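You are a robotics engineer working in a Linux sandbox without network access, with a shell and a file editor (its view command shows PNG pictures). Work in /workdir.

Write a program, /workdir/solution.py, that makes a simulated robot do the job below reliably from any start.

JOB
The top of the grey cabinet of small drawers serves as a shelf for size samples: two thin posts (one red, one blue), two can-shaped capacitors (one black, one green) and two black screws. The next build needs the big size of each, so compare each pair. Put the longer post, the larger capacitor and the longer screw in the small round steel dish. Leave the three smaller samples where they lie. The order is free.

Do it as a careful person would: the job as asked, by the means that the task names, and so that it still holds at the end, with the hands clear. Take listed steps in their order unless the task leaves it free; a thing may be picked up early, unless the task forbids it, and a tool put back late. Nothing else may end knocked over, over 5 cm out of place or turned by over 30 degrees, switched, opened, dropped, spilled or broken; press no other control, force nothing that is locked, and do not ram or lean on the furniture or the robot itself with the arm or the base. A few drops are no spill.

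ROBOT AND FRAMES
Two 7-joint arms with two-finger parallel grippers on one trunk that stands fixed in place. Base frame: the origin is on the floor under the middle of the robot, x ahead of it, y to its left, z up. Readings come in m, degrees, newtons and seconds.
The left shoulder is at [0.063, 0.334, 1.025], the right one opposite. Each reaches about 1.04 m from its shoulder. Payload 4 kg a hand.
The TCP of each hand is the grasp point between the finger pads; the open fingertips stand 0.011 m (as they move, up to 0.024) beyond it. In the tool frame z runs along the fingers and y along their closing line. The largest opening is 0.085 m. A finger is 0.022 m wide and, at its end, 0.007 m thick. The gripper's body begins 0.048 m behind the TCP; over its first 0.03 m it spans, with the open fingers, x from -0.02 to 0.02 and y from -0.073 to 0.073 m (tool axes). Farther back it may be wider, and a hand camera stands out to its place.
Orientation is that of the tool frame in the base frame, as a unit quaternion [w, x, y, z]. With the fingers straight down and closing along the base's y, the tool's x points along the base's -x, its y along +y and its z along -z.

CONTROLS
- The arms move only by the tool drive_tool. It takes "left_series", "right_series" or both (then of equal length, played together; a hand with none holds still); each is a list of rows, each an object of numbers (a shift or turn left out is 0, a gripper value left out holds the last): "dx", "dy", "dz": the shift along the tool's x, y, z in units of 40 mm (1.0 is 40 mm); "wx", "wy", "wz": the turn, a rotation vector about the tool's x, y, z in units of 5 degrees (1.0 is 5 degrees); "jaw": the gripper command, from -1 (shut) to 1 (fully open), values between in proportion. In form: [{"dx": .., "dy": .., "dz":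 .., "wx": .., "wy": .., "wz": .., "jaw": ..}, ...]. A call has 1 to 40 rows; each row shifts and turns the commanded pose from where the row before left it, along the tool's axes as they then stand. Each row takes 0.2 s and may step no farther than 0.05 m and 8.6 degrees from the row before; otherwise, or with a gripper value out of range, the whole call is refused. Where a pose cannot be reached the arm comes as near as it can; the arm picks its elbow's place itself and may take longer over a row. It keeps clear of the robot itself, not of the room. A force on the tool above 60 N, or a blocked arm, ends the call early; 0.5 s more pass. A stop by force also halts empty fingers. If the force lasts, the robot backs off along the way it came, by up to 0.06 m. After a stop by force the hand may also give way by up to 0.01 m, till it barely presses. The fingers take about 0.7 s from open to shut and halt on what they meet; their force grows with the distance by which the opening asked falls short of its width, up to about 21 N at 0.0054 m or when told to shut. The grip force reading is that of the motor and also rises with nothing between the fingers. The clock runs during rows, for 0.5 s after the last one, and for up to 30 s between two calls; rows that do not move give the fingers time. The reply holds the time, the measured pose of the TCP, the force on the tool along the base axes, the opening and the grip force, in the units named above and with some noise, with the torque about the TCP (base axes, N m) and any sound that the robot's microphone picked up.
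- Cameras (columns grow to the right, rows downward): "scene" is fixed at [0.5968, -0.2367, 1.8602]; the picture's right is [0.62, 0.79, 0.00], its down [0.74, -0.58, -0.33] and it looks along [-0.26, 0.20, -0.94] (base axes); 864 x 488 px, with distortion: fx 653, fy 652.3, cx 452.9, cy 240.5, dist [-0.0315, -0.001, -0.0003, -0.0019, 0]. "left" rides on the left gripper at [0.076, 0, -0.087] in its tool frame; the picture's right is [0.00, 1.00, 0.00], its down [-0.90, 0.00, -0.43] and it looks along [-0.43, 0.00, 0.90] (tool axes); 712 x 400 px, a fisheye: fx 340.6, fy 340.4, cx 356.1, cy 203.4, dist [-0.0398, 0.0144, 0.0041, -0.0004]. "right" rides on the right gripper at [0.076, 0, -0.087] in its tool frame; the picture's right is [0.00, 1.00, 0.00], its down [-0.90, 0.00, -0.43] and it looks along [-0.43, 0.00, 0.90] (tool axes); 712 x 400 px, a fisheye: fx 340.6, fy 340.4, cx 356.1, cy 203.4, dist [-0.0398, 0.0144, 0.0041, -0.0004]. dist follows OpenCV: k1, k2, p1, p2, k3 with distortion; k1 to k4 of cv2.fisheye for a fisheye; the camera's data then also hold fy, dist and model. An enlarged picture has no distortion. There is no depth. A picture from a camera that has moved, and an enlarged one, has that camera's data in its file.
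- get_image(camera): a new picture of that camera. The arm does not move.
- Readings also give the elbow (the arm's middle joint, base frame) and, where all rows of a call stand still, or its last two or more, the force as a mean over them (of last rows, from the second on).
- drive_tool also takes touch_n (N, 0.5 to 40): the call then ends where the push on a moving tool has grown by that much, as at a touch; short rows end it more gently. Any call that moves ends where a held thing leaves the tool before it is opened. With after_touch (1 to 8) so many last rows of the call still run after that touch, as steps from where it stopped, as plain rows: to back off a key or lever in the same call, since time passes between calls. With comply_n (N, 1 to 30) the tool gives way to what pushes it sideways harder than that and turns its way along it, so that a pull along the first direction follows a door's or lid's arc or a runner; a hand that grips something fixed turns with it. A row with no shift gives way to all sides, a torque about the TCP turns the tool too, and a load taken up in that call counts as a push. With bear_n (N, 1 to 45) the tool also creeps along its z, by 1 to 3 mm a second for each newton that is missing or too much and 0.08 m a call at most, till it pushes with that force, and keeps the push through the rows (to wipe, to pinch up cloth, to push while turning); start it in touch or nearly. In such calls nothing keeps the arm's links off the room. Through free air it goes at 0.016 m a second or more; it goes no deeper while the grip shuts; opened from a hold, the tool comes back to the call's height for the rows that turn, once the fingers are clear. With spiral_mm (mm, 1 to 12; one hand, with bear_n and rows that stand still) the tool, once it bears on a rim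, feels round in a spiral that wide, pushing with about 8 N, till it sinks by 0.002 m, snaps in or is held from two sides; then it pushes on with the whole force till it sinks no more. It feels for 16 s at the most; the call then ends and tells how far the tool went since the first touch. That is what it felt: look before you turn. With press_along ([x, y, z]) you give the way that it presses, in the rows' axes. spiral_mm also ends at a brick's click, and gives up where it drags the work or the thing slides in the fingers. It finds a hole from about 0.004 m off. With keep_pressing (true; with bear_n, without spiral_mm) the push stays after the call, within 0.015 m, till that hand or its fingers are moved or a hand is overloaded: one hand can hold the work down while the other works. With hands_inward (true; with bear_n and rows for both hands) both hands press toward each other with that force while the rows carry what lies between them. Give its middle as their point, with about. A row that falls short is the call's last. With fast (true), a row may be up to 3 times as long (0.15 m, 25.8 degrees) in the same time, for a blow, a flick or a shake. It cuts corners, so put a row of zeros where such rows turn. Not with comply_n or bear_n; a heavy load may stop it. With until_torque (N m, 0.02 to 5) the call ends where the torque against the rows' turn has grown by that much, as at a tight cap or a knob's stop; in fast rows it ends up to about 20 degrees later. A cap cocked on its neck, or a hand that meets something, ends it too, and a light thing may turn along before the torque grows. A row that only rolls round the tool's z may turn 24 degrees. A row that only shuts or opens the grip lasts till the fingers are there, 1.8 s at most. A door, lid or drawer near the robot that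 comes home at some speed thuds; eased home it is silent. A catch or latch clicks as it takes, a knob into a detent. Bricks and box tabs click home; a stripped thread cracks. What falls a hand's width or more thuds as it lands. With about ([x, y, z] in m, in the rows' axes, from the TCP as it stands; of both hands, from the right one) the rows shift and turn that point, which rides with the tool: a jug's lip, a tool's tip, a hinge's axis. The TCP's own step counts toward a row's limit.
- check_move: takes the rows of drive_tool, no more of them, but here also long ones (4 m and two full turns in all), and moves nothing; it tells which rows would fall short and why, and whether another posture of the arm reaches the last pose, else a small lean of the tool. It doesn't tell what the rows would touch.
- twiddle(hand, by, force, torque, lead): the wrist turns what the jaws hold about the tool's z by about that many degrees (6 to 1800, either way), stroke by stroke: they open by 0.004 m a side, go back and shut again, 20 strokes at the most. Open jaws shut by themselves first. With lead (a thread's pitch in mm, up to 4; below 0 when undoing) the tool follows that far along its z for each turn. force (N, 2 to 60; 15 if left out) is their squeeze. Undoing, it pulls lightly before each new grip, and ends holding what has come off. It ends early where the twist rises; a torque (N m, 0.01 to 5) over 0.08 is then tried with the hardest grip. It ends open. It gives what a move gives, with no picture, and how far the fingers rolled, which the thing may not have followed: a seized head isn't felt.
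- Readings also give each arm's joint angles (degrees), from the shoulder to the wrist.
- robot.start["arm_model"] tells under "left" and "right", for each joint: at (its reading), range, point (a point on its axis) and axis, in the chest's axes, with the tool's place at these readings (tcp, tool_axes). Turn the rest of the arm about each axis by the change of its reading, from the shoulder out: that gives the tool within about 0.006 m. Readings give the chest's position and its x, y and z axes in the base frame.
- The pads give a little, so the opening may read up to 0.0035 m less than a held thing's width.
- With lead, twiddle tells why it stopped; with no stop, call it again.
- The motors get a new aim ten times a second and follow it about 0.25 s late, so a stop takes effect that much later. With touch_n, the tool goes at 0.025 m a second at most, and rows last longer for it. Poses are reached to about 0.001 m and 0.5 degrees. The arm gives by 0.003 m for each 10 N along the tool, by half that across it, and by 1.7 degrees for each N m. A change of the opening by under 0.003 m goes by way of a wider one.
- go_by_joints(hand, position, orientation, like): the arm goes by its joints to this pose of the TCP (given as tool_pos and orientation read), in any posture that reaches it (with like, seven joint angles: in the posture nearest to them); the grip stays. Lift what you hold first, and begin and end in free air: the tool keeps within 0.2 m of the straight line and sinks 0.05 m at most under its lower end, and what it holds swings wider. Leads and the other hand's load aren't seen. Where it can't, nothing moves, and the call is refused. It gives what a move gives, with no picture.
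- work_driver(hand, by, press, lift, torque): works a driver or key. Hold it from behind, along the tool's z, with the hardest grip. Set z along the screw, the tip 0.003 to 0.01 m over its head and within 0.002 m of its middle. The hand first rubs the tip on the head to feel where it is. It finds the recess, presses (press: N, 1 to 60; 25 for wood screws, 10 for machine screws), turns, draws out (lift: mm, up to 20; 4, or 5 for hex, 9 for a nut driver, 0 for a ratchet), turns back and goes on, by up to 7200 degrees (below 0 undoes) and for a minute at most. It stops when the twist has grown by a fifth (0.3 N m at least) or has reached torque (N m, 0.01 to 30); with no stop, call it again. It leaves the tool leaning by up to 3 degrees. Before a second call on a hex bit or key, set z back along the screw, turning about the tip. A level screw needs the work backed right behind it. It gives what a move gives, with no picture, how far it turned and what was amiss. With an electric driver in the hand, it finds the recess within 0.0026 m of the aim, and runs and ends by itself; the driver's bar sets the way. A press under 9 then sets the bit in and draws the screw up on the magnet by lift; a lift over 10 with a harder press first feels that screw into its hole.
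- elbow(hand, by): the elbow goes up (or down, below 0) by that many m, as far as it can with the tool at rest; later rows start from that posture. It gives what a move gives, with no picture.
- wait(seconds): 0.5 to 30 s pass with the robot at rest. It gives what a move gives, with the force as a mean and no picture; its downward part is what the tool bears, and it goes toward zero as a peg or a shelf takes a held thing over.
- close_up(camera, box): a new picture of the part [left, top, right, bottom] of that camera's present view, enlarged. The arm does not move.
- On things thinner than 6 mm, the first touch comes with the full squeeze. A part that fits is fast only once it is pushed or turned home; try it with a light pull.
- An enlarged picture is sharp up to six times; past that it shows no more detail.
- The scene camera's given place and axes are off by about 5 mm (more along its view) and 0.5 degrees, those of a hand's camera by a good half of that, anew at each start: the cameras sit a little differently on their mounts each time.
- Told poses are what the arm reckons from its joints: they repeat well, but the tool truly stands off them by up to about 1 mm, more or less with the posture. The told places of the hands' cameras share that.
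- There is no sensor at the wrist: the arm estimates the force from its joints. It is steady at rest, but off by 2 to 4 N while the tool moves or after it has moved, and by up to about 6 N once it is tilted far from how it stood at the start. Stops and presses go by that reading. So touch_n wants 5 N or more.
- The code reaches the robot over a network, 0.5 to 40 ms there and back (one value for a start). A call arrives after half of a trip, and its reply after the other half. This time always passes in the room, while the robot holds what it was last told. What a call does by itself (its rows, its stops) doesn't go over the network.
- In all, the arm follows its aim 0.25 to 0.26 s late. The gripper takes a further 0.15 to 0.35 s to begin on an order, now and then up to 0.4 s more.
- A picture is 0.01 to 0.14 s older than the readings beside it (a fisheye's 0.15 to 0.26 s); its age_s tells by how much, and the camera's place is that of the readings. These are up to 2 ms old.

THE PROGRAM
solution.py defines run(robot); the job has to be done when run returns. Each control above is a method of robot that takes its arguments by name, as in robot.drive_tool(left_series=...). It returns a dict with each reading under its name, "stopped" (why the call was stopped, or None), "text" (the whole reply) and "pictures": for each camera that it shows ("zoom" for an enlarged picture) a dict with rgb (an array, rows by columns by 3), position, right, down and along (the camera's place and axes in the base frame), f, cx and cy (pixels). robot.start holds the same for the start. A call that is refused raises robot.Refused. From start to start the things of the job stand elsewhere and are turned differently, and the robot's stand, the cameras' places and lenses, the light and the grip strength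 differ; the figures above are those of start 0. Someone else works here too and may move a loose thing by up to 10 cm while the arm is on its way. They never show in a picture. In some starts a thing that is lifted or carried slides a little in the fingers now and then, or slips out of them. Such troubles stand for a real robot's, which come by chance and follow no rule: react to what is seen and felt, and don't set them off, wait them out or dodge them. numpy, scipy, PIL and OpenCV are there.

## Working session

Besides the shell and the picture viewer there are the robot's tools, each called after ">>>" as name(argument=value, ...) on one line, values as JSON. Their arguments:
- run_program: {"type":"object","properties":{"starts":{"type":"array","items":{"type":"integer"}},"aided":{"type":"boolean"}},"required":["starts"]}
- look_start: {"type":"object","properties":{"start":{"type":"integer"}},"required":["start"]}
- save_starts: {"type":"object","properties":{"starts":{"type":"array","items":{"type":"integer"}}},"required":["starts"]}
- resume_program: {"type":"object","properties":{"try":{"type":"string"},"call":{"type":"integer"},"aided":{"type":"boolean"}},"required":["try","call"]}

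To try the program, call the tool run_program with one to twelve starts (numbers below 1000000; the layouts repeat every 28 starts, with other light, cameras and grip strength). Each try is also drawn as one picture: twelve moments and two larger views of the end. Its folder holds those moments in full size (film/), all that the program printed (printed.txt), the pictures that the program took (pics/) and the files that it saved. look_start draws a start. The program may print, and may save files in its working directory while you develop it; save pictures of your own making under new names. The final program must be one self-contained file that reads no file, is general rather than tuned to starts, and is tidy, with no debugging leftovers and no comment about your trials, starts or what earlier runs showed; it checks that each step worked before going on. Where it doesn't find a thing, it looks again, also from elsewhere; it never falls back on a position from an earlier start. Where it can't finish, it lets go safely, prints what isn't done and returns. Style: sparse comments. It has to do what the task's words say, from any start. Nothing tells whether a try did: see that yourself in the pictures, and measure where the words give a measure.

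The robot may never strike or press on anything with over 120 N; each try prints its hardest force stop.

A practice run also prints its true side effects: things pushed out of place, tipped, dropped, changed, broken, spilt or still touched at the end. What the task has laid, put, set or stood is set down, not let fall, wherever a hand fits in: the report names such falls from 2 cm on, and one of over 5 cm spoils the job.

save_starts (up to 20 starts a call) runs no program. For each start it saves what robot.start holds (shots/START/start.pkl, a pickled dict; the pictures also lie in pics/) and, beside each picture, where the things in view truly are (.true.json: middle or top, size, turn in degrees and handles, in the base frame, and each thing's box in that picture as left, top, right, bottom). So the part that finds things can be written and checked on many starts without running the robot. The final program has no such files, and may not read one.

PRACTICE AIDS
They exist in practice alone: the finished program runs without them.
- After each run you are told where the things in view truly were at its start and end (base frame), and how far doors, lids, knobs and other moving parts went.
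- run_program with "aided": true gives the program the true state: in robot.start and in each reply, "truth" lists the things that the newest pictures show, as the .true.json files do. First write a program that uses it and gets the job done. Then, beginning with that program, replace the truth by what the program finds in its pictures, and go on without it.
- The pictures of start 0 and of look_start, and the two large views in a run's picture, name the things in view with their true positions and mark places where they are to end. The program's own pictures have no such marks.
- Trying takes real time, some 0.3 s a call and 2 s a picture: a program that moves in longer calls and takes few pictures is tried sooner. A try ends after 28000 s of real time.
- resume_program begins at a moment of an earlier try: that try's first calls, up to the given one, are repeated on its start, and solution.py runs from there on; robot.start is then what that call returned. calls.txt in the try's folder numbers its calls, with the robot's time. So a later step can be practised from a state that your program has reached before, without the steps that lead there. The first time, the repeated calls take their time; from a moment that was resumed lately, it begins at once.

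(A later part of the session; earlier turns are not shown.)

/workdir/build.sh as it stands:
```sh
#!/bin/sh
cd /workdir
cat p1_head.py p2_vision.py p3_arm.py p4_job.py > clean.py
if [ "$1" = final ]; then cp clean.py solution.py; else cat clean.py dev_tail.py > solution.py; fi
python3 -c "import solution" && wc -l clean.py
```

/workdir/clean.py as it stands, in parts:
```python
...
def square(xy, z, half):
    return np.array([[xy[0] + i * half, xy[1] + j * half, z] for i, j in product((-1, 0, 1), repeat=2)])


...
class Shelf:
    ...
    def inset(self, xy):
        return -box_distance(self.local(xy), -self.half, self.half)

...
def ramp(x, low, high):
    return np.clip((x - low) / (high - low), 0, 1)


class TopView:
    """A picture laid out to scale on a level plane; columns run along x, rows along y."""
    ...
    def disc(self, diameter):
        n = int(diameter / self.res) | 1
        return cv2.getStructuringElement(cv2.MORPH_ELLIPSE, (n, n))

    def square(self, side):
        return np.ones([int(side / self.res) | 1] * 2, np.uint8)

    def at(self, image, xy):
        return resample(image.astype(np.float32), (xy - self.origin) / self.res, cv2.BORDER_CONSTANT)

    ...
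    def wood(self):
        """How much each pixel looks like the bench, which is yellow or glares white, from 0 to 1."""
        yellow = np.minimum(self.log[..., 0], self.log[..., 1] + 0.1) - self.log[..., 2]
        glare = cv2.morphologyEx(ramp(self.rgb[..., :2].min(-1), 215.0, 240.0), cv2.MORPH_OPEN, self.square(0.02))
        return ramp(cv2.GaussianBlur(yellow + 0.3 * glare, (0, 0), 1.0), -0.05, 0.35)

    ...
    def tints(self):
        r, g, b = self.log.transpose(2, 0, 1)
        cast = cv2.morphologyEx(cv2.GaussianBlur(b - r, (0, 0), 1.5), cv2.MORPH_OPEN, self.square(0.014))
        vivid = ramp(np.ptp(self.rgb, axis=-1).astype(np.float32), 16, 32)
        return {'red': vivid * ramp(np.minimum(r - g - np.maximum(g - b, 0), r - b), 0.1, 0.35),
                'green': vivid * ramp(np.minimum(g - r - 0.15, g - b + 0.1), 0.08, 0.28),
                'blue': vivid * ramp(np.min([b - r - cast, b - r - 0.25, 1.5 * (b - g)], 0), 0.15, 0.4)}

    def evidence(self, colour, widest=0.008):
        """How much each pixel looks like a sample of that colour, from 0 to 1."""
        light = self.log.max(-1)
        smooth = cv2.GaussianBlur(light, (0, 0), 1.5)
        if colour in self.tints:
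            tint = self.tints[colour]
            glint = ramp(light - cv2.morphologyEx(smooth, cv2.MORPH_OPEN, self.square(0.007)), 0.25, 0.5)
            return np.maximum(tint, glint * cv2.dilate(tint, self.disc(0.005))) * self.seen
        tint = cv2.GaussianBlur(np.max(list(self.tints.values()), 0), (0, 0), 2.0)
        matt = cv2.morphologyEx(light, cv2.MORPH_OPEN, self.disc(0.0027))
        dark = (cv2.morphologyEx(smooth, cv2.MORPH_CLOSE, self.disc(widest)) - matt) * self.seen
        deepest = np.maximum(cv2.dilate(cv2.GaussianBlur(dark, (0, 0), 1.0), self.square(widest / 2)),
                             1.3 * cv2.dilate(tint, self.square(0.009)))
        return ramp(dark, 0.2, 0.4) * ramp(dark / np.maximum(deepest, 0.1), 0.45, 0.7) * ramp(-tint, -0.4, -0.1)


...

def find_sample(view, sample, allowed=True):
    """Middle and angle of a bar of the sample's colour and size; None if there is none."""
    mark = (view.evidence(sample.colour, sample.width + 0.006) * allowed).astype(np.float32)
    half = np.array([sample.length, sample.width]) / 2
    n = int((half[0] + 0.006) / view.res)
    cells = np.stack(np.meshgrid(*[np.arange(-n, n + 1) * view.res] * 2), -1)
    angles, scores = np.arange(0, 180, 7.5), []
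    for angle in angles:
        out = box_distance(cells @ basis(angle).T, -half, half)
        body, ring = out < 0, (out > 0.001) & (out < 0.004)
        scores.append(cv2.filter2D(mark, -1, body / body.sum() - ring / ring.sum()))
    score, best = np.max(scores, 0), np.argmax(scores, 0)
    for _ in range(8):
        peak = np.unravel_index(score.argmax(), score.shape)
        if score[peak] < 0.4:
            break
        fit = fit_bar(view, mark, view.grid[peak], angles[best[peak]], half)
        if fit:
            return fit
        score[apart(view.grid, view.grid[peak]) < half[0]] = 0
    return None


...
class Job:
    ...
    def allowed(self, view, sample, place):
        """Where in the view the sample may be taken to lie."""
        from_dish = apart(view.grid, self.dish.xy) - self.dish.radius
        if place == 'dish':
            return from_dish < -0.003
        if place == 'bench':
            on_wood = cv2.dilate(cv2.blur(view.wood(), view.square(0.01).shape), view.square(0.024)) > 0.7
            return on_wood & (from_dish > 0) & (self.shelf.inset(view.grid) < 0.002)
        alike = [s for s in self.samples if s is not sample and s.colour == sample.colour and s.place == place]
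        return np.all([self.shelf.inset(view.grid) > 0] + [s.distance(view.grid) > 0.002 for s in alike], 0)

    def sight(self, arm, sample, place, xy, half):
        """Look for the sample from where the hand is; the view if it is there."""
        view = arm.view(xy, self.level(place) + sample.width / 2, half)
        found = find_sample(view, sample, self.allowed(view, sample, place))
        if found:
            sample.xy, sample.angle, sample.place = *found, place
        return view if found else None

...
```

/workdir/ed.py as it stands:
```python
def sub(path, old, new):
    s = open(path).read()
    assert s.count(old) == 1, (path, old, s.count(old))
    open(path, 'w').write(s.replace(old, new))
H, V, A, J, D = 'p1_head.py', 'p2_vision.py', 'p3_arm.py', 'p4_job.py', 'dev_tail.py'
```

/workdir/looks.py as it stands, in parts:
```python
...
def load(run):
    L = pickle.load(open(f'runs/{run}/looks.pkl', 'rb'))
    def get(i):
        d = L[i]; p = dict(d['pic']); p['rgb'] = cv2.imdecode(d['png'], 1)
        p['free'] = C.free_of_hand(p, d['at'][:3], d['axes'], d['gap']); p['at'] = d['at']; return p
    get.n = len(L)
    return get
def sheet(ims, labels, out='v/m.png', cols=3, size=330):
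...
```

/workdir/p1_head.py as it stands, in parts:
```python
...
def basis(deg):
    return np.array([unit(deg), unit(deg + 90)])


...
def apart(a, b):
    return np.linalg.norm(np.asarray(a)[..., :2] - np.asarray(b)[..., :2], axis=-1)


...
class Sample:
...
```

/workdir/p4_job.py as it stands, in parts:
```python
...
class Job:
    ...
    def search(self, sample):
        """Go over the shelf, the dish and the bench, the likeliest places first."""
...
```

```bash
cd /workdir && sed -n 10,75p runs/015_start38/log.txt | cut -c1-250 | grep -v "^  look" | sed 's/stopped in row//; s/the force on the tool changed by as much as was asked.*/TOUCH/'; grep -h "heard" runs/0{07,15}_start*/log.txt | cut -c1-260 | sed 's/err.*gap/gap/' | head -30
```

```text
survey_shelf [[0.4398, -0.1214, 1.0567]] True Shelf(xy=array([ 0.47030096, -0.15093903]), half=array([0.081, 0.2  ]), angle=np.float64(0.0), z=np.float64(1.049750776074108)) red[0.5021, -0.0808]0.0210x0.0049 blue[0.4425, -0.0284]0.0374x0.0055 black[0
  l t29.4 at [0.547, 0.299, 0.898, -90.166, 0.199, 24.811] err [-0.4, -0.2, -1.3, -0.2, 0.2, -0.2] gap 0.0 F [-0.4, 2.1, 0.5]  
  l t31.9 at [0.427, 0.299, 0.899, -90.166, -0.127, 25.005] err [0.2, -0.5, -0.6, -0.2, -0.1, 0.0] gap 0.0 F [-0.6, 0.6, 0.6]  
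survey_dish True Dish(xy=array([0.48801856, 0.22341103]), radius=np.float64(0.04001546083633288), rim=np.float64(0.7630200852218406)) offsets [-0.00129958 -0.00132265 -0.00077121] [-0.00367402  0.00028252 -0.00216371]
  l t36.5 at [0.443, 0.017, 1.1, -89.585, -0.091, 25.145] err [0.5, 0.8, 0.3, 0.4, -0.1, 0.1] gap 0.0 F [-1.6, 1.5, -0.7]  
sight [left <post shelf [0.4401, -0.0289] -90> shelf [0.4425, -0.0284] 0.0700] -> view
plan [left <post shelf [0.4401, -0.0289] -90> arr] -> <grip [0.4401, -0.0368, 1.0544, -89.7581, -0.1055, 24.9998] w0.0055 gap0.0255 room0.0040>
  l t39.2 at [0.44, -0.036, 1.079, -90.0, 0.0, 24.653] err [-0.1, 0.3, -0.4, -0.2, 0.1, -0.3] gap 0.0261 F [-0.4, 0.4, 1.1]  
sight [left <post shelf [0.44, -0.0292] -90> shelf [0.4401, -0.0289] 0.0400] -> view
  l t40.9 at [0.44, -0.037, 1.071, -90.0, 0.0, 25.163] err [0.2, 0.2, 0.1, -0.2, 0.1, 0.2] gap 0.0261 F [-0.6, 1.0, 1.7]  
  l t43.9 at [0.441, -0.036, 1.053, -89.502, -0.109, 25.163] err [0.6, 0.3, 20.7, 0.3, -0.0, 0.2] gap 0.0261 F [-0.7, 1.4, 1.9]  12 (left hand): TOUCH
sight [left <post shelf [0.4399, -0.0292] -90> shelf [0.44, -0.0292] 0.0400] -> view
  l t45.3 at [0.441, -0.037, 1.054, -89.502, -0.191, 25.241] err  gap 0.0099 F [-0.6, 1.0, 1.5]  
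  l t46.5 at [0.441, -0.037, 1.053, -89.502, -0.191, 25.241] err  gap 0.0053 F [-0.6, 1.3, 0.4]  
  l t48.0 at [0.44, -0.037, 1.078, -89.502, -0.191, 25.241] err [-0.4, 0.0, -0.7, 0.0, 0.0, 0.0] gap 0.0053 F [-0.5, 1.9, -0.4]  
pick <post shelf [0.4399, -0.0292] -90> -> True felt {'shelf': 1.0497}
  l t50.5 at [0.448, 0.238, 1.035, -90.0, -0.327, 25.321] err [-2.7, -60.7, 237.5, 0.0, -0.3, 0.3] gap 0.0 F [0.1, -0.4, 0.4]  10 (left hand): the held thing left the tool; the commanded pose is now the ['heard: thud, thud']
put_in_dish [<post shelf [0.4399, -0.0292] -90> <grip [0.4401, -0.0368, 1.0544, -89.7581, -0.1055, 24.9998] w0.0055 gap0.0255 room0.0040>] -> None
note_slip [left <post bench [0.4476, 0.2483] -90>] -> None
  l t53.2 at [0.447, 0.293, 0.84, -89.917, 0.063, 25.066] err [-0.7, -0.8, 0.8, 0.1, 0.1, 0.1] gap 0.0 F [0.0, 1.6, 1.0]  
see_dish True [0.488, 0.2237]
sight [left <post bench [0.4476, 0.2483] -90> bench [0.4476, 0.2483] 0.0700] -> None
  l t55.8 at [0.488, 0.269, 0.844, -89.917, -0.018, 25.145] err [0.4, 0.1, 0.5, 0.1, -0.0, 0.1] gap 0.0 F [-0.7, 2.0, 0.7]  
see_dish True [0.4879, 0.2238]
sight [left <post dish [0.4476, 0.2484] -90> dish [0.4879, 0.2238] 0.0450] -> None
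  l t57.6 at [0.519, 0.269, 0.844, -90.0, -0.082, 24.574] err [0.6, 0.4, -0.1, 0.0, -0.1, -0.4] gap 0.0 F [-0.9, 1.0, 0.1]  
see_dish True [0.4877, 0.2236]
sight [left <post dish [0.4474, 0.2481] -90> dish [0.4877, 0.2236] 0.0450] -> None
  l t61.6 at [0.38, 0.395, 1.029, -90.332, 0.155, 25.242] err [-0.5, 0.8, -0.3, -0.3, 0.2, 0.2] gap 0.0 F [-0.4, 0.5, 0.3]  
sight [left <post dish [0.4474, 0.2481] -90> bench [0.3803, 0.2891] 0.1150] -> None
  l t64.8 at [0.54, 0.394, 1.03, -89.834, -0.036, 24.653] err [0.1, 0.2, -0.0, 0.2, -0.0, -0.3] gap 0.0 F [-0.3, 1.0, 1.0]  
sight [left <post dish [0.4474, 0.2481] -90> bench [0.5403, 0.2891] 0.1150] -> None
  l t68.2 at [0.38, 0.234, 1.029, -89.917, -0.018, 24.987] err [-0.3, 0.4, -0.3, 0.1, -0.0, -0.0] gap 0.0 F [0.4, 0.9, 0.1]  
sight [left <post dish [0.4474, 0.2481] -90> bench [0.3803, 0.1291] 0.1150] -> None
  l t71.2 at [0.541, 0.234, 1.03, -89.917, -0.018, 24.987] err [0.3, -0.4, 0.7, 0.1, -0.0, -0.0] gap 0.0 F [-0.2, 0.9, -0.8]  
sight [left <post dish [0.4474, 0.2481] -90> bench [0.5403, 0.1291] 0.1150] -> None
  l t75.6 at [0.381, 0.555, 1.028, -90.498, -0.054, 25.163] err [1.1, 0.6, -2.0, -0.5, -0.1, 0.2] gap 0.0 F [0.2, 1.1, 1.2]  
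sight [left <post dish [0.4474, 0.2481] -90> bench [0.3803, 0.4491] 0.1150] -> None
  l t78.5 at [0.54, 0.554, 1.029, -90.0, -0.163, 25.163] err [0.2, 0.1, -0.3, 0.0, -0.2, 0.2] gap 0.0 F [-0.8, 0.2, 0.6]  
sight [left <post dish [0.4474, 0.2481] -90> bench [0.5403, 0.4491] 0.1150] -> None
  l t81.9 at [0.67, 0.395, 1.029, -89.751, 0.109, 24.988] err [0.2, 0.6, -0.5, 0.2, 0.1, -0.0] gap 0.0 F [-0.7, 1.2, 0.2]  
sight [left <post dish [0.4474, 0.2481] -90> bench [0.6703, 0.2891] 0.1150] -> None
  l t85.2 at [0.67, 0.235, 1.03, -89.751, 0.109, 24.988] err [-0.4, 0.5, -0.1, 0.2, 0.1, -0.0] gap 0.0 F [-0.4, 0.1, 0.2]  
sight [left <post bench [0.6934, 0.1229] -84> bench [0.6703, 0.1291] 0.1150] -> view
  l t88.9 at [0.694, 0.168, 0.839, -90.249, -0.109, 24.988] err [0.9, 0.1, -0.3, -0.2, -0.1, -0.0] gap 0.0 F [-0.2, 1.3, 0.1]  
  l t151.6 at [0.459, 0.136, 0.959, -90.498, 0.599, 25.002] gap 0.0 F [1.3, 1.3, -0.1] stopped in row 16 (left hand): the held thing left the tool; the commanded pose is now the ['heard: thud']
  l t49.3 at [0.5, 0.137, 1.055, -89.834, 0.29, 25.322] gap 0.0 F [4.3, 0.4, 1.4] stopped in row 9 (left hand): the held thing left the tool; the commanded pose is now the  ['heard: thud']
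  l t137.6 at [0.545, 0.176, 1.026, -90.0, 0.653, 25.321] gap 0.0 F [1.9, 2.2, -2.9] stopped in row 16 (left hand): the held thing left the tool; the commanded pose is now the ['heard: thud']
  l t36.8 at [0.541, 0.015, 1.095, -89.917, -0.263, 24.908] gap 0.0 F [0.6, -0.1, 1.3]  ['heard: thud']
  l t50.5 at [0.448, 0.238, 1.035, -90.0, -0.327, 25.321] gap 0.0 F [0.1, -0.4, 0.4] stopped in row 10 (left hand): the held thing left the tool; the commanded pose is now the ['heard: thud, thud']
  l t209.7 at [0.672, 0.311, 1.048, -90.166, -0.127, 25.321] gap 0.0 F [-1.1, -0.2, 0.3]  ['heard: thud']
```

```bash
cd /workdir && python3 - <<'E'
import json,glob,numpy as np
for n in range(28):
    T={}
    for f in glob.glob(f'shots/{n}/pics/*.true.json')+glob.glob(f'shots/{n}/*.true.json'):
        d=json.load(open(f))
        if n==0 and not T: print(type(d), str(d)[:1500])
        for t in (d if isinstance(d,list) else d.get('things',d.get('truth',[]))): T[t['name']]=t
    if n==0: print(list(T))
    cab=[t for k,t in T.items() if 'cabinet' in k]; di=[t for k,t in T.items() if 'dish' in k]
    def p(t): return np.array(t.get('middle',t.get('top')))
    if cab and di: print(n, p(cab[0])[:2], np.round(p(di[0])[:2]-p(cab[0])[:2]-[0,0.2],3))
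E
ls runs/004_start12; tail -5 runs/004_start12/printed.txt
```

```text
<class 'dict'> {'time_s': 0.0, 'things': [{'name': 'long standoff', 'centre': [0.491, -0.078, 1.053], 'size': [0.035, 0.005, 0.005], 'yaw': -90.0, 'tilt': 15, 'foot_top_z': [1.049, 1.056], 'box': [486, 317, 510, 337]}, {'name': 'steel parts dish', 'centre': [0.532, 0.2, 0.759], 'size': [0.08, 0.078, 0.018], 'yaw': 26.0, 'tilt': 0, 'foot_top_z': [0.75, 0.768], 'box': [602, 261, 648, 305]}, {'name': 'large capacitor', 'centre': [0.492, -0.171, 1.056], 'size': [0.022, 0.012, 0.012], 'yaw': -90.0, 'tilt': 15, 'foot_top_z': [1.048, 1.064], 'box': [430, 365, 449, 384]}, {'name': 'long screw', 'centre': [0.491, -0.274, 1.053], 'size': [0.033, 0.006, 0.006], 'yaw': -90.0, 'tilt': 15, 'foot_top_z': [1.049, 1.056], 'box': [359, 417, 383, 437]}, {'name': 'ferrite ring', 'centre': [0.46, -0.234, 0.983], 'size': [0.016, 0.016, 0.007], 'yaw': -84.0, 'tilt': 0, 'foot_top_z': [0.98, 0.987]}, {'name': 'small capacitor', 'centre': [0.551, -0.227, 1.054], 'size': [0.014, 0.008, 0.008], 'yaw': -90.0, 'tilt': 15, 'foot_top_z': [1.049, 1.059], 'box': [426, 437, 440, 450]}, {'name': 'short standoff', 'centre': [0.551, -0.13, 1.053], 'size': [0.02, 0.005, 0.005], 'yaw': -90.0, 'tilt': 15, 'foot_top_z': [1.049, 1.056], 'box': [489, 385, 504, 399]}, {'name': 'SPACERS drawer', 'centre': [0.514, -0.152, 0.999], 'handles': [[0.432, -0.152, 1.008]], 'moves': 'slides', 'axis': [-1.0, 0.0, 0.0], 'now': 0.0, 'shut_open': [0.0, 0.125], 'box': [406, 319, 440, 346]}, {'name': 'FERRITES drawer', 'centre': [0.514, -0.249, 0.999
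['long standoff', 'steel parts dish', 'large capacitor', 'long screw', 'ferrite ring', 'small capacitor', 'short standoff', 'SPACERS drawer', 'FERRITES drawer', 'SKIDS drawer', 'short screw', 'plug cover', 'PLUG CAPS drawer', 'CAPS 1000 drawer', 'WASHERS drawer', 'CAPS 470 drawer']
calls.txt
data.pkl
film
film.png
pics
printed.txt
solution.py
l want [0.5561, 0.1225, 0.8808, 90.2468, -0.1241, 19.7904] err [-0.2, -0.6, 0.2, 0.0, 0.0, 0.0] F [1.0, -1.0, -2.2] w 0.0 35.1 J [15.6, 35.1, 7.8, 88.5, -29.1, 56.8, -83.3] t 78.2  
zoom lost large capacitor [90, 0, 620, 304] 286.5 358.5 435.1 (712, 712, 3)
LOST [0.574 0.153 0.756] [0.55585179 0.12193867 0.88104117]
l want [0.5559, 0.1219, 1.11, 90.0, 0.0, 10.0] err [-1.1, -1.0, 0.1, 0.2, -0.1, -0.3] F [0.3, -0.2, -0.4] w 0.0 35.2 J [23.7, 29.4, 13.7, 52.2, -16.2, 96.7, -104.2] t 80.2  
ON BENCH large capacitor [0.574 0.153 0.756]Traceback (most recent call last):
  File "<stdin>", line 11, in <module>
IndexError: too many indices for array: array is 0-dimensional, but 1 were indexed
```

```bash
cd /workdir && python3 looks.py 015_start37 11 12 && cp v/m.png v/m1.png; grep -n "dish\|look" runs/015_start36/log.txt | sed -n '1,200p' | awk -F: '{printf "%s:%s\n",$1,$2}' | cut -c1-150 | sed -n '38,80p'
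```

```text
109:  look #27
114:pick <screw shelf [0.5241, -0.1558] 87> -> True felt {'shelf'
116:put_in_dish [<screw shelf [0.5241, -0.1558] 87> <grip [0.5235, -0.1653, 1.0551, -92.195, 0.9575, 24.9817] w0.0030 gap0.0230 room0.0040>] -> None
119:  look #28
122:  look #29
125:  look #30
128:  look #31
131:  look #32
134:  look #33
137:  look #34
142:  look #35
146:  look #36
151:pick <screw shelf [0.5227, -0.0528] 86> -> True felt {'shelf'
154:  look #37
155:see_dish True [0.4915, 0.2951]
158:  look #38
159:over_dish [] -> True
163:put_in_dish [<screw dish [0.5035, 0.2951] 86> <grip [0.5219, -0.0623, 1.0551, -92.9323, 1.2789, 24.9673] w0.0030 gap0.0230 room0.0040>] -> None
165:  look #39
166:see_dish True [0.4919, 0.2942]
167:  look #40
168:sight [left <screw dish [0.4998, 0.3204] -15> dish [0.4919, 0.2942] 0.0450] -> view
169:fetch [<screw dish [0.4998, 0.3204] -15>] -> None
171:  look #41
175:  look #42
179:  look #43
184:pick <capacitor shelf [0.4918, -0.1213] -87> -> True felt {'shelf'
187:  look #44
188:see_dish True [0.4931, 0.295]
191:  look #45
192:over_dish [] -> True
195:put_in_dish [<capacitor dish [0.4931, 0.2951] -87> <grip [0.4909, -0.1319, 1.0551, -90.1441, 0.0629, 24.9999] w0.0110 gap0.0310 room0.0040>] -> No
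197:  look #46
198:see_dish True [0.4919, 0.2939]
199:  look #47
200:sight [left <capacitor dish [0.4918, 0.2927] 89> dish [0.4919, 0.2939] 0.0450] -> view
201:fetch [<capacitor dish [0.4918, 0.2927] 89>] -> None
203:  look #48
204:see_dish True [0.4916, 0.2937]
205:find_dish [] -> None
206:  look #49
207:sight [left <post dish [0.4824, 0.2908] 89> dish [0.4916, 0.2937] 0.0450] -> view
208:  look #50
```

View /workdir/v/m1.png

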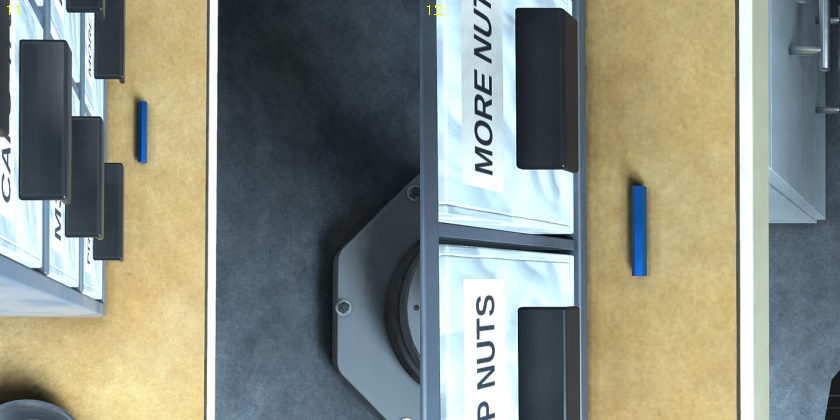

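```bash
cd /workdir && python3 - <<'E'
import json,glob,numpy as np
for n in range(28):
    T={}
    for f in glob.glob(f'shots/{n}/pics/*.true.json')+glob.glob(f'shots/{n}/*.true.json'):
        for t in json.load(open(f))['things']: T[t['name']]=t
    d=np.array(T['steel parts dish']['centre'])[:2]
    dr=[(k,t) for k,t in T.items() if k=='SPACERS drawer']
    if dr:
        c=np.array(dr[0][1]['centre'])[:2]+[0.006,-0.048]
        print(n,np.round(c,2),np.round(d-c-[0,0.2],3),end=' | ')
    if n in (0,9):
        print(); print({k:(t['centre'],t.get('handles')) for k,t in T.items() if 'drawer' in k})
E
sed -n '206,232p' runs/015_start36/log.txt | cut -c1-140 | grep -v "^  l t"; python3 looks.py 015_start36 40 47 50 53 
```

```text
0 [ 0.52 -0.2 ] [0.012 0.2  ] | 
{'SPACERS drawer': ([0.514, -0.152, 0.999], [[0.432, -0.152, 1.008]]), 'FERRITES drawer': ([0.514, -0.249, 0.999], [[0.432, -0.249, 1.008]]), 'SKIDS drawer': ([0.514, -0.055, 0.999], [[0.432, -0.055, 1.008]]), 'PLUG CAPS drawer': ([0.514, -0.346, 0.999], [[0.432, -0.346, 1.008]]), 'CAPS 1000 drawer': ([0.514, -0.152, 0.926], [[0.432, -0.152, 0.935]]), 'WASHERS drawer': ([0.514, -0.249, 0.926], [[0.432, -0.249, 0.935]]), 'CAPS 470 drawer': ([0.514, -0.055, 0.926], [[0.432, -0.055, 0.935]])}
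1 [ 0.52 -0.15] [0.01  0.195] | 2 [ 0.52 -0.1 ] [-0.079  0.114] | 3 [ 0.47 -0.2 ] [-0.087  0.333] | 4 [ 0.52 -0.2 ] [-0.085  0.135] | 5 [ 0.52 -0.15] [-0.067  0.199] | 6 [ 0.52 -0.15] [0.032 0.122] | 7 [ 0.47 -0.1 ] [0.028 0.213] | 8 [ 0.52 -0.15] [-0.029  0.247] | 9 [ 0.57 -0.15] [-0.038  0.088] | 
{'SKIDS drawer': ([0.564, -0.005, 0.999], [[0.482, -0.005, 1.008]]), 'SPACERS drawer': ([0.564, -0.102, 0.999], [[0.482, -0.102, 1.008]]), 'FERRITES drawer': ([0.564, -0.199, 0.999], [[0.482, -0.199, 1.008]]), 'CAPS 470 drawer': ([0.564, -0.005, 0.926], [[0.482, -0.005, 0.935]]), 'PLUG CAPS drawer': ([0.564, -0.296, 0.999], [[0.482, -0.296, 1.008]]), 'CAPS 1000 drawer': ([0.564, -0.102, 0.926], [[0.482, -0.102, 0.935]]), 'WASHERS drawer': ([0.564, -0.199, 0.926], [[0.482, -0.199, 0.935]])}
10 [ 0.47 -0.15] [0.019 0.176] | 11 [ 0.52 -0.2 ] [0.026 0.281] | 12 [ 0.57 -0.2 ] [-0.094  0.228] | 13 [ 0.47 -0.2 ] [-0.01   0.253] | 14 [ 0.52 -0.1 ] [-0.055  0.111] | 15 [ 0.57 -0.15] [-0.097  0.289] | 16 [ 0.57 -0.15] [0.036 0.167] | 17 [ 0.57 -0.1 ] [-0.109  0.271] | 18 [ 0.57 -0.1 ] [-0.042  0.185] | 19 [ 0.57 -0.1 ] [-0.063  0.237] | 20 [ 0.52 -0.15] [-0.061  0.221] | 21 [ 0.57 -0.2 ] [0.003 0.119] | 22 [ 0.47 -0.1 ] [-0.076  0.092] | 23 [ 0.52 -0.15] [0.029 0.07 ] | 24 [ 0.47 -0.15] [-0.001  0.074] | 25 [ 0.52 -0.15] [-0.097  0.16 ] | 26 [ 0.57 -0.2 ] [-0.074  0.31 ] | 27 [ 0.47 -0.2 ] [-0.008  0.071] |   look #49
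sight [left <post dish [0.4824, 0.2908] 89> dish [0.4916, 0.2937] 0.0450] -> view
  look #50
sight [left <screw dish [0.4995, 0.3199] -15> dish [0.4916, 0.2937] 0.0450] -> None
  look #51
sight [left <capacitor dish [0.4913, 0.292] 88> dish [0.4916, 0.2937] 0.0450] -> view
  look #52
see_dish True [0.492, 0.2937]
  look #53
sight [left <screw dish [0.4998, 0.3199] -15> dish [0.492, 0.2937] 0.0450] -> None
missing [] -> [<screw dish [0.4998, 0.3199] -15>]
  look #54
see_dish True [0.4921, 0.2938]
  look #55
sight [left <screw dish [0.5, 0.32] -15> dish [0.4921, 0.2938] 0.0450] -> None
  look #56
see_dish True [0.4921, 0.2939]
  look #57
sight [left <screw dish [0.4999, 0.3201] -15> dish [0.4921, 0.2939] 0.0450] -> None
  look #58
see_dish True [0.492, 0.2939]
  look #59
sight [left <screw dish [0.5061, 0.2926] 90> dish [0.492, 0.2939] 0.0450] -> view
```

View /workdir/v/m.png

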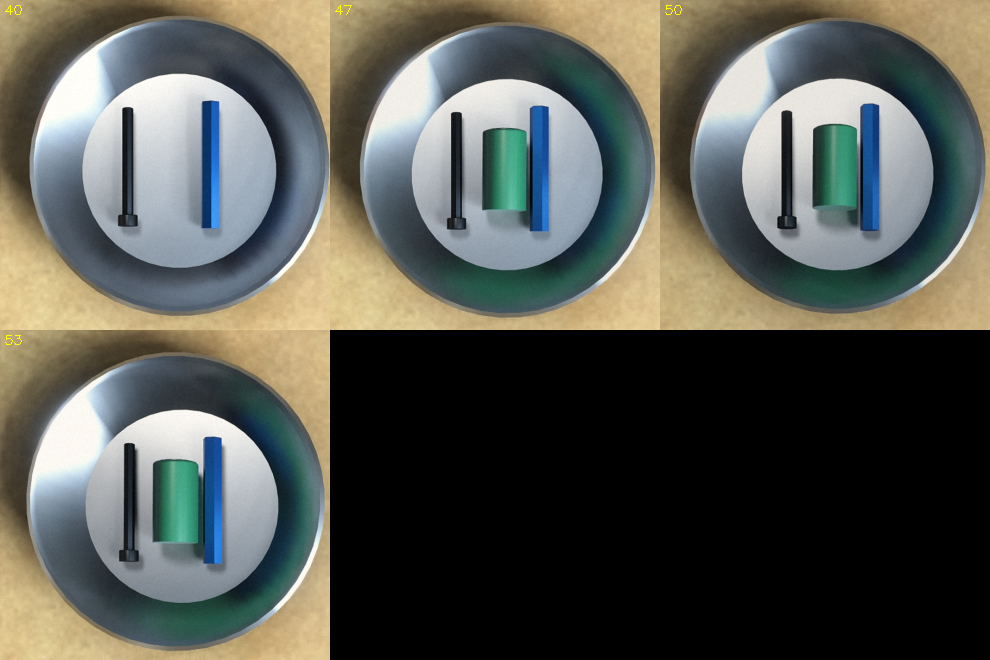

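```bash
cd /workdir && sed -n '232,330p' runs/015_start36/log.txt | cut -c1-150 | grep -v "^  l t\|see_dish" | paste -sd' ' | sed 's/  look/\nlook/g' | head -40
```

```text
sight [left <screw dish [0.5061, 0.2926] 90> dish [0.492, 0.2939] 0.0450] -> view search [<screw dish [0.5061, 0.2926] 90>] -> view fetch [<screw dish [0.5061, 0.2926] 90>] -> None 
look #60 find_dish [] -> None 
look #61 sight [left <post dish [0.4827, 0.2911] 89> dish [0.492, 0.2938] 0.0450] -> view 
look #62 sight [left <screw dish [0.5062, 0.2925] 90> dish [0.492, 0.2938] 0.0450] -> None 
look #63 sight [left <capacitor dish [0.4915, 0.2921] 88> dish [0.492, 0.2938] 0.0450] -> view 
look #64 
look #65 sight [left <screw dish [0.5063, 0.2922] 90> dish [0.4921, 0.2935] 0.0450] -> None missing [] -> [<screw dish [0.5063, 0.2922] 90>] 
look #66 
look #67 sight [left <screw dish [0.5062, 0.2926] 90> dish [0.492, 0.2939] 0.0450] -> None 
look #68 
look #69 sight [left <screw dish [0.5062, 0.2928] 90> dish [0.4921, 0.2941] 0.0450] -> None 
look #70 
look #71 sight [left <screw dish [0.5062, 0.2927] 90> dish [0.4921, 0.294] 0.0450] -> None 
look #72 sight [left <screw bench [0.5163, 0.2525] 25> bench [0.4356, 0.2901] 0.1150] -> view 
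look #73 
look #74 sight [left <screw bench [0.5163, 0.2525] 25> bench [0.5163, 0.2525] 0.0700] -> None 
look #75 
look #76 sight [left <screw bench [0.5163, 0.2525] 25> bench [0.5163, 0.2525] 0.0700] -> None 
look #77 sight [left <screw bench [0.5022, 0.2499] 18> bench [0.5956, 0.2887] 0.1150] -> view 
look #78 
look #79 sight [left <screw bench [0.5022, 0.2499] 18> bench [0.5022, 0.2499] 0.0700] -> None 
look #80 
look #81 sight [left <screw bench [0.5022, 0.2499] 18> bench [0.5022, 0.2499] 0.0700] -> None 
look #82 sight [left <screw bench [0.5022, 0.2499] 18> bench [0.437, 0.4501] 0.1150] -> None 
look #83 sight [left <screw bench [0.5022, 0.2499] 18> bench [0.4342, 0.1301] 0.1150] -> None 
look #84 sight [left <screw bench [0.5022, 0.2499] 18> bench [0.597, 0.4487] 0.1150] -> None 
look #85 sight [left <screw bench [0.5022, 0.2499] 18> bench [0.5942, 0.1287] 0.1150] -> None 
look #86 sight [left <screw bench [0.8113, 0.2902] -77> bench [0.7256, 0.2876] 0.1150] -> view 
look #87 sight [left <screw bench [0.8092, 0.2991] -80> bench [0.8113, 0.2902] 0.0700] -> view search [<screw bench [0.8092, 0.2991] -80>] -> view plan [left <screw bench [0.8092, 0.2991] -80> arr] -> <grip [0.8143, 0.2999, 0.7523, 9.5853, -9.8604, -1.6652] w0.0321 gap0.0401 room-0.0081> 
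look #88 sight [left <screw bench [0.8092, 0.2991] -80> bench [0.8092, 0.2991] 0.0400] -> None pick <screw bench [0.8092, 0.2991] -80> -> False felt {'shelf': 1.0504, 'dish': 0.7544} 
look #89 sight [left <screw bench [0.809, 0.2974] -80> bench [0.8092, 0.2991] 0.0700] -> view plan [left <screw bench [0.809, 0.2974] -80> arr] -> <grip [0.8164, 0.2988, 0.7567, 10.0865, -34.4591, -6.1297] w0.0321 gap0.0401 room-0.0075> 
look #90 sight [left <screw bench [0.809, 0.2974] -80> bench [0.809, 0.2974] 0.0400] -> None pick <screw bench [0.809, 0.2974] -80> -> False felt {'shelf': 1.0504, 'dish': 0.7544} 
look #91 sight [left <screw bench [0.8043, 0.3377] -87> bench [0.809, 0.2974] 0.0700] -> view plan [left <screw bench [0.8043, 0.3377] -87> arr] -> <grip [0.8094, 0.3379, 0.7523, 2.7888, -9.9882, -0.4865] w0.0321 gap0.0401 room-0.0081>
```

```bash
cd /workdir && ./build.sh && cat > dbg.py <<'E'
import looks as Lk, clean as C, numpy as np, cv2
g=Lk.load('015_start36'); ims=[];lab=[]
for i in (40,50,53):
    v=C.TopView(g(i),np.array([0.4916,0.2937]),0.7544+0.0015,0.045,0.0003)
    s=C.Sample('black',0.0321,0.003,np.zeros(2),0)
    al=C.apart(v.grid,[0.4916,0.2937])<0.037
    print(C.find_sample(v,s,al))
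    ims+=[v.rgb,v.evidence('black',0.009),np.max(list(v.tints.values()),0)];lab+=[i]*3
Lk.sheet(ims,lab,size=300)
E
python3 dbg.py; grep survey_shelf runs/015_start36/log.txt | cut -c150-
```

```text
1095 clean.py
(array([0.50020911, 0.32031762]), np.float64(164.57192753159438))
None
None
float64(1.0562420094572598)) red[0.5547, -0.0791]0.0211x0.0051 blue[0.4946, -0.0272]0.0372x0.0065 black[0.5555, -0.2717]0.0112x0.0030 black[0.4957, -0.2228]0.0321x0.0030 black[0.5555, -0.1762]0.0139x0.0073 green[0.4957, -0.1192]0.0217x0.0110
```

View /workdir/v/m.png

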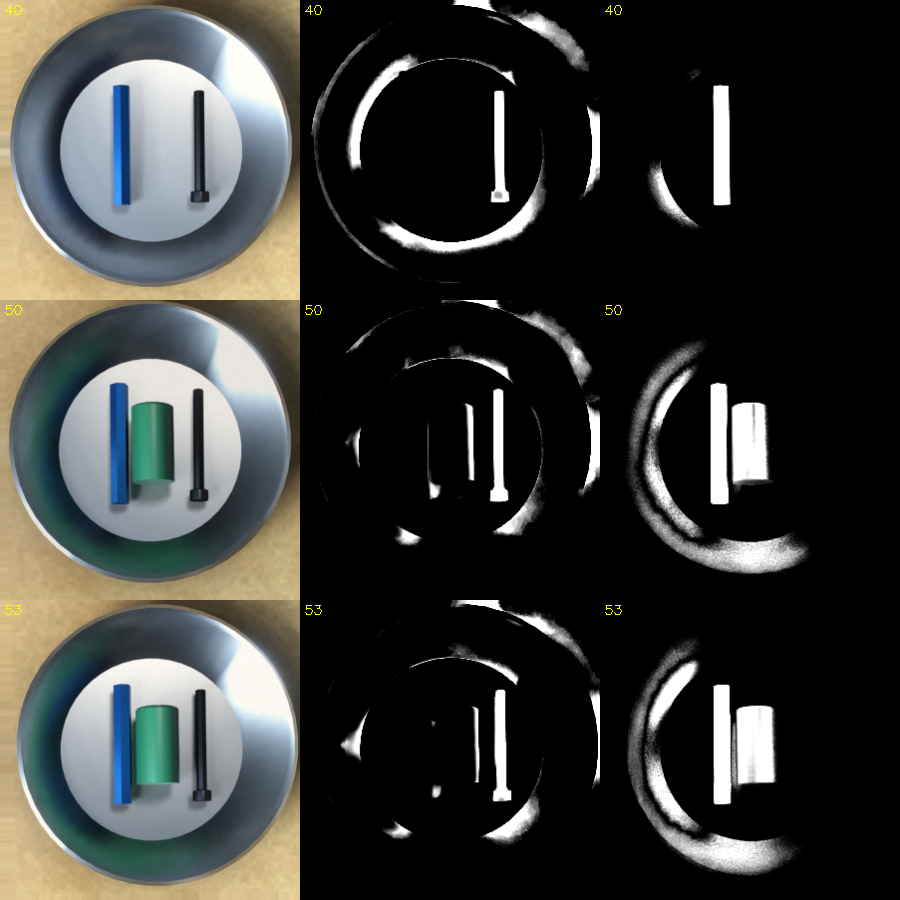

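```bash
cd /workdir && cat > bench.py <<'E'
"""Replays the sight calls of dev runs. cases(glob) yields (tag, job, view, sample, place, old result)."""
import re, glob, os, numpy as np, looks as Lk, clean as C
from numpy import array, float64
def cases(pattern, want=None):
    for d in sorted(glob.glob('runs/' + pattern)):
        if not os.path.exists(d + '/looks.pkl') or not os.path.exists(d + '/log.txt'): continue
        g = None
        job = C.Job.__new__(C.Job); job.felt = {'shelf': 1.05, 'dish': 0.754, 'bench': 0.75}; job.samples = []; idx = None
        for l in open(d + '/log.txt'):
            if l.startswith('  look'): idx = int(l.split('#')[1])
            elif l.startswith('survey_shelf') and 'True' in l:
                job.shelf = eval(re.search(r'Shelf\(.*?z=np.float64\([\d.]+\)\)', l)[0], {'Shelf': C.Shelf, 'array': array, 'np': np})
                job.samples = [C.Sample(c, float(L), float(W), array(eval(xy)), -90.0) for c, xy, L, W in re.findall(r'([a-z]+)(\[[^\]]*\])([\d.]+)x([\d.]+)', l)]
                for k, n in ((1, 'post'), (3, 'screw'), (5, 'capacitor')): job.samples[k].name = n
            elif l.startswith('survey_dish True'):
                job.dish = eval(re.search(r'Dish\(.*?rim=np.float64\([\d.]+\)\)', l)[0], {'Dish': C.Dish, 'array': array, 'np': np})
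            elif l.startswith('see_dish True'): job.dish.xy = array(eval(l.split('True')[1]))
            elif l.startswith('sight') and job.samples:
                m = re.match(r'sight \[\w+ <(\w+) (\w+) (\[.*?\]) (-?\d+)> (\w+) (\[.*?\]) ([\d.]+)\] -> (\w+)', l)
                if not m: continue
                s = next(s for s in job.samples if s.name == m[1]); place, xy, half = m[5], array(eval(m[6])), float(m[7])
                old = (array(eval(m[3])), float(m[4])) if m[8] == 'view' else None
                if want and not want(s, place, half, old): continue
                g = g or Lk.load(d[5:])
                view = C.TopView(g(idx), xy, job.felt[place] + s.width / 2, half, 0.0003 if half < 0.08 else 0.0004)
                yield f'{d[5:].replace("start", "")}#{idx}', job, view, s, place, old
def crop(view, xy, angle, image=None, half=(0.03, 0.015)):
    cells = np.stack(np.meshgrid(np.arange(-half[0], half[0], 0.0004), np.arange(-half[1], half[1], 0.0004)), -1)
    return np.clip(view.at(view.rgb if image is None else image, xy + cells @ C.basis(angle)), 0, 255).astype(np.uint8)
def strip(ims, labels, out='v/m.png', cols=8):
    import cv2
    tiles = []
    for im, l in zip(ims, labels):
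        t = np.zeros((im.shape[0] + 24, im.shape[1] + 2, 3), np.uint8); t[24:, :-2] = im[..., ::-1]
        for k, part in enumerate(l.split('\n')): cv2.putText(t, part, (1, 10 + 11 * k), 0, 0.36, (0, 255, 255), 1)
        tiles.append(t)
    while len(tiles) % cols: tiles.append(np.zeros_like(tiles[0]))
    cv2.imwrite(out, np.vstack([np.hstack(tiles[i:i + cols]) for i in range(0, len(tiles), cols)]))
E
cat > dbg.py <<'E'
import bench as B, clean as C, numpy as np, cv2
ims=[];lab=[];seen={}
for tag,job,v,s,place,old in B.cases('0[01]*', lambda s,p,h,o: o is not None and s.name=='screw' and p!='shelf'):
    key=(tag.split('#')[0],place,tuple(np.round(old[0]/0.01)))
    seen[key]=seen.get(key,0)+1
    if seen[key]>2: continue
    light=v.log.max(-1)
    u=np.arange(-0.013,0.013,0.0005); w=np.arange(-0.0045,0.00451,0.00025)
    p=v.at(light,old[0]+np.stack(np.meshgrid(u,w),-1)@C.basis(old[1]))
    mid=p[12:25].min(0); side=np.minimum(p[:10].max(0),p[-10:].max(0))
    ims.append(B.crop(v,*old)); lab.append(f'{tag} {place[0]}\n{np.median(side-mid):.2f} {np.percentile(side-mid,15):.2f}')
print(len(ims)); B.strip(ims,lab)
E
time python3 dbg.py
```

```text
62
real	0m4.606s
user	0m4.092s
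sys	0m0.783s
```

View /workdir/v/m.png

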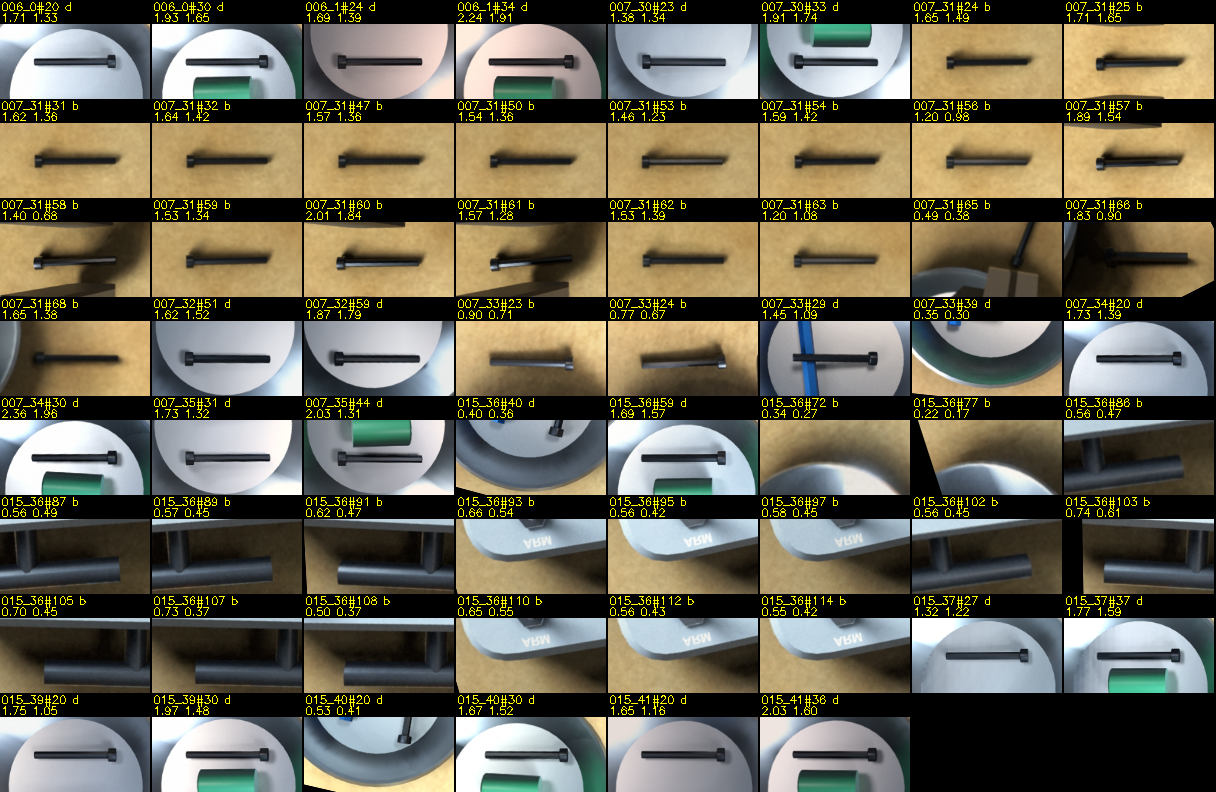

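```bash
cd /workdir && cat > dbg.py <<'E'
import bench as B, looks as Lk, clean as C, numpy as np, cv2
ims=[];lab=[]
for tag,job,v,s,place,old in B.cases('0[01]*', lambda s,p,h,o: o is None and h==0.04):
    if '015_36#' in tag and place=='bench': continue
    ims+=[v.rgb, v.evidence(s.colour,s.width+0.006)]; lab+=[f'{tag} {s.name[:3]}','']
print(len(ims)//2); Lk.sheet(ims,lab,cols=8,size=160)
E
time python3 dbg.py
```

```text
4
real	0m1.054s
user	0m1.007s
sys	0m0.254s
```

View /workdir/v/m.png

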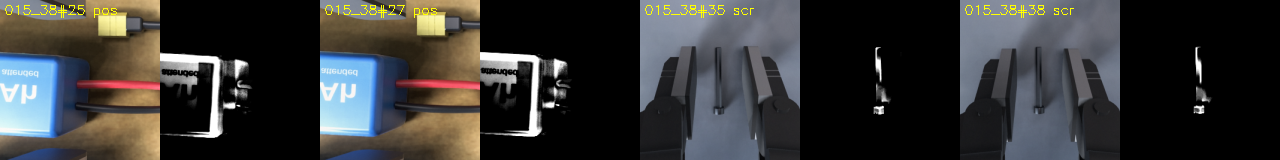

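```bash
cd /workdir && cat > dbg.py <<'E'
import bench as B, looks as Lk, clean as C, numpy as np, cv2
ims=[];lab=[]
for tag,job,v,s,place,old in B.cases('015_start38', lambda s,p,h,o: s.name=='screw' and p=='shelf'):
    if int(tag.split('#')[1])>35: break
    ims+=[v.rgb, v.evidence(s.colour,s.width+0.006)]; lab+=[f'{tag} {s.name[:3]}','']
print(len(ims)//2); Lk.sheet(ims[::2]+ims[1::2],lab[::2]+lab[1::2],cols=3,size=330)
E
time python3 dbg.py
```

```text
3
real	0m0.752s
user	0m0.823s
sys	0m0.141s
```

View /workdir/v/m.png

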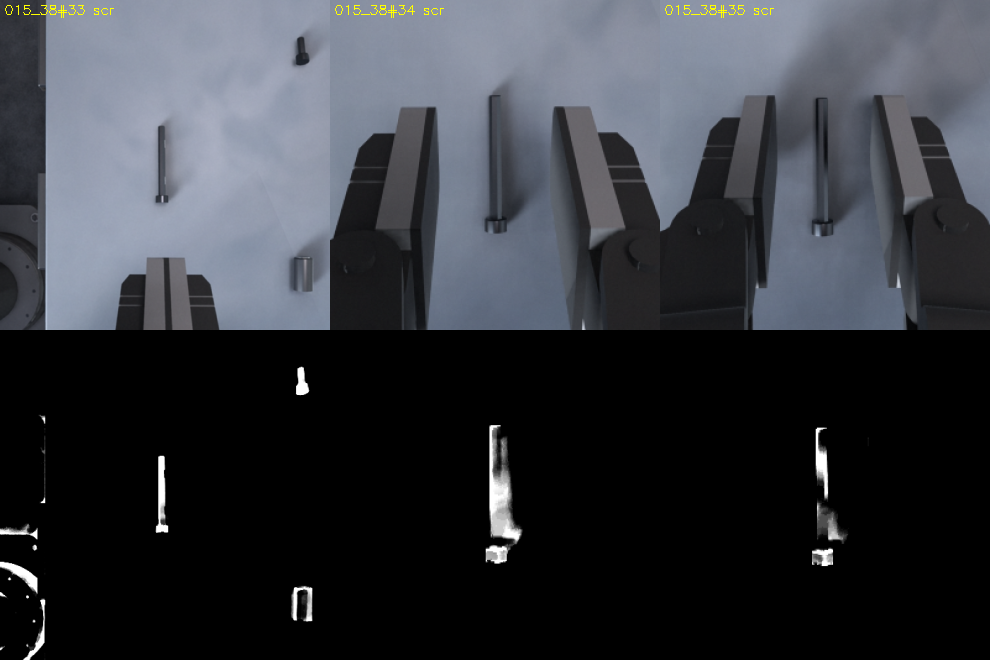

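```bash
cd /workdir && cp clean.py old_clean.py
python3 - <<'E'
from ed import *
sub(V,'''    def evidence(self, colour, widest=0.008):
        """How much each pixel looks like a sample of that colour, from 0 to 1."""
        light = self.log.max(-1)
        smooth = cv2.GaussianBlur(light, (0, 0), 1.5)
        if colour in self.tints:
            tint = self.tints[colour]
            glint = ramp(light - cv2.morphologyEx(smooth, cv2.MORPH_OPEN, self.square(0.007)), 0.25, 0.5)
            return np.maximum(tint, glint * cv2.dilate(tint, self.disc(0.005))) * self.seen
        tint = cv2.GaussianBlur(np.max(list(self.tints.values()), 0), (0, 0), 2.0)
''','''    def evidence(self, colour, widest=0.008, contrast=0.2):
        """How much each pixel looks like a sample of that colour, from 0 to 1."""
        light = self.log.max(-1)
        if colour in self.tints:
            tint, smooth = self.tints[colour], cv2.GaussianBlur(light, (0, 0), 1.5)
            glint = ramp(light - cv2.morphologyEx(smooth, cv2.MORPH_OPEN, self.square(0.007)), 0.25, 0.5)
            return np.maximum(tint, glint * cv2.dilate(tint, self.disc(0.005))) * self.seen
        light = light + np.maximum(self.log[..., 0] - self.log[..., 2], 0)   # shadows on wood stay yellow
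        smooth = cv2.GaussianBlur(light, (0, 0), 1.5)
        tint = cv2.GaussianBlur(np.max(list(self.tints.values()), 0), (0, 0), 2.0)
''')
sub(V,'''        return ramp(dark, 0.2, 0.4) * ramp(dark / np.maximum(deepest, 0.1), 0.45, 0.7) * ramp(-tint, -0.4, -0.1)''',
'''        return ramp(dark - contrast, 0, 0.2) * ramp(dark / np.maximum(deepest, 0.1), 0.45, 0.7) * ramp(-tint, -0.4, -0.1)''')
sub(V,'''def find_sample(view, sample, allowed=True):''','''def find_sample(view, sample, allowed, contrast=0.2):''')
sub(V,'''sample.width + 0.006) * allowed)''','''sample.width + 0.006, contrast) * allowed)''')
sub(J,'''            on_wood = cv2.dilate(cv2.blur(view.wood(), view.square(0.01).shape), view.square(0.024)) > 0.7
            return on_wood & (from_dish > 0) & (self.shelf.inset(view.grid) < 0.002)
''','''            bench = view.seen & (from_dish > 0) & (self.shelf.inset(view.grid) < 0.002)
            window = view.square(0.01 + 3.5 * sample.width).shape
            return bench & (cv2.blur((view.wood() - 0.6) * bench, window) > 0)   # bare wood has to lie round it
''')
sub(J,'''self.allowed(view, sample, place))''','''self.allowed(view, sample, place), 0.2 if place == 'shelf' else 0.6)''')
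E
./build.sh && cat > dbg.py <<'E'
import bench as B, clean as C, numpy as np, cv2
ims=[];lab=[];n=0
for tag,job,v,s,place,old in B.cases('0[01]*', lambda s,p,h,o: p!='shelf' or s.name=='screw'):
    if tag[:3] in ('008','009','010','011','012','013','014') and place=='shelf': continue
    new=C.find_sample(v,s,job.allowed(v,s,place),0.2 if place=='shelf' else 0.6); n+=1
    if (new is None)!=(old is None) or (new and C.apart(new[0],old[0])>0.002):
        if tag.startswith('015_36') and int(tag.split('#')[1])>95 and new is None: continue
        ims.append(B.crop(v,*(new or old))); lab.append(f'{tag} {place[0]} {s.name[:3]}\n'+('lost' if new is None else 'gained' if old is None else 'moved'))
print(n,len(ims)); B.strip(ims,lab)
E
time python3 dbg.py
```

```text
1097 clean.py
332 32
real	2m4.100s
user	2m2.109s
sys	0m2.728s
```

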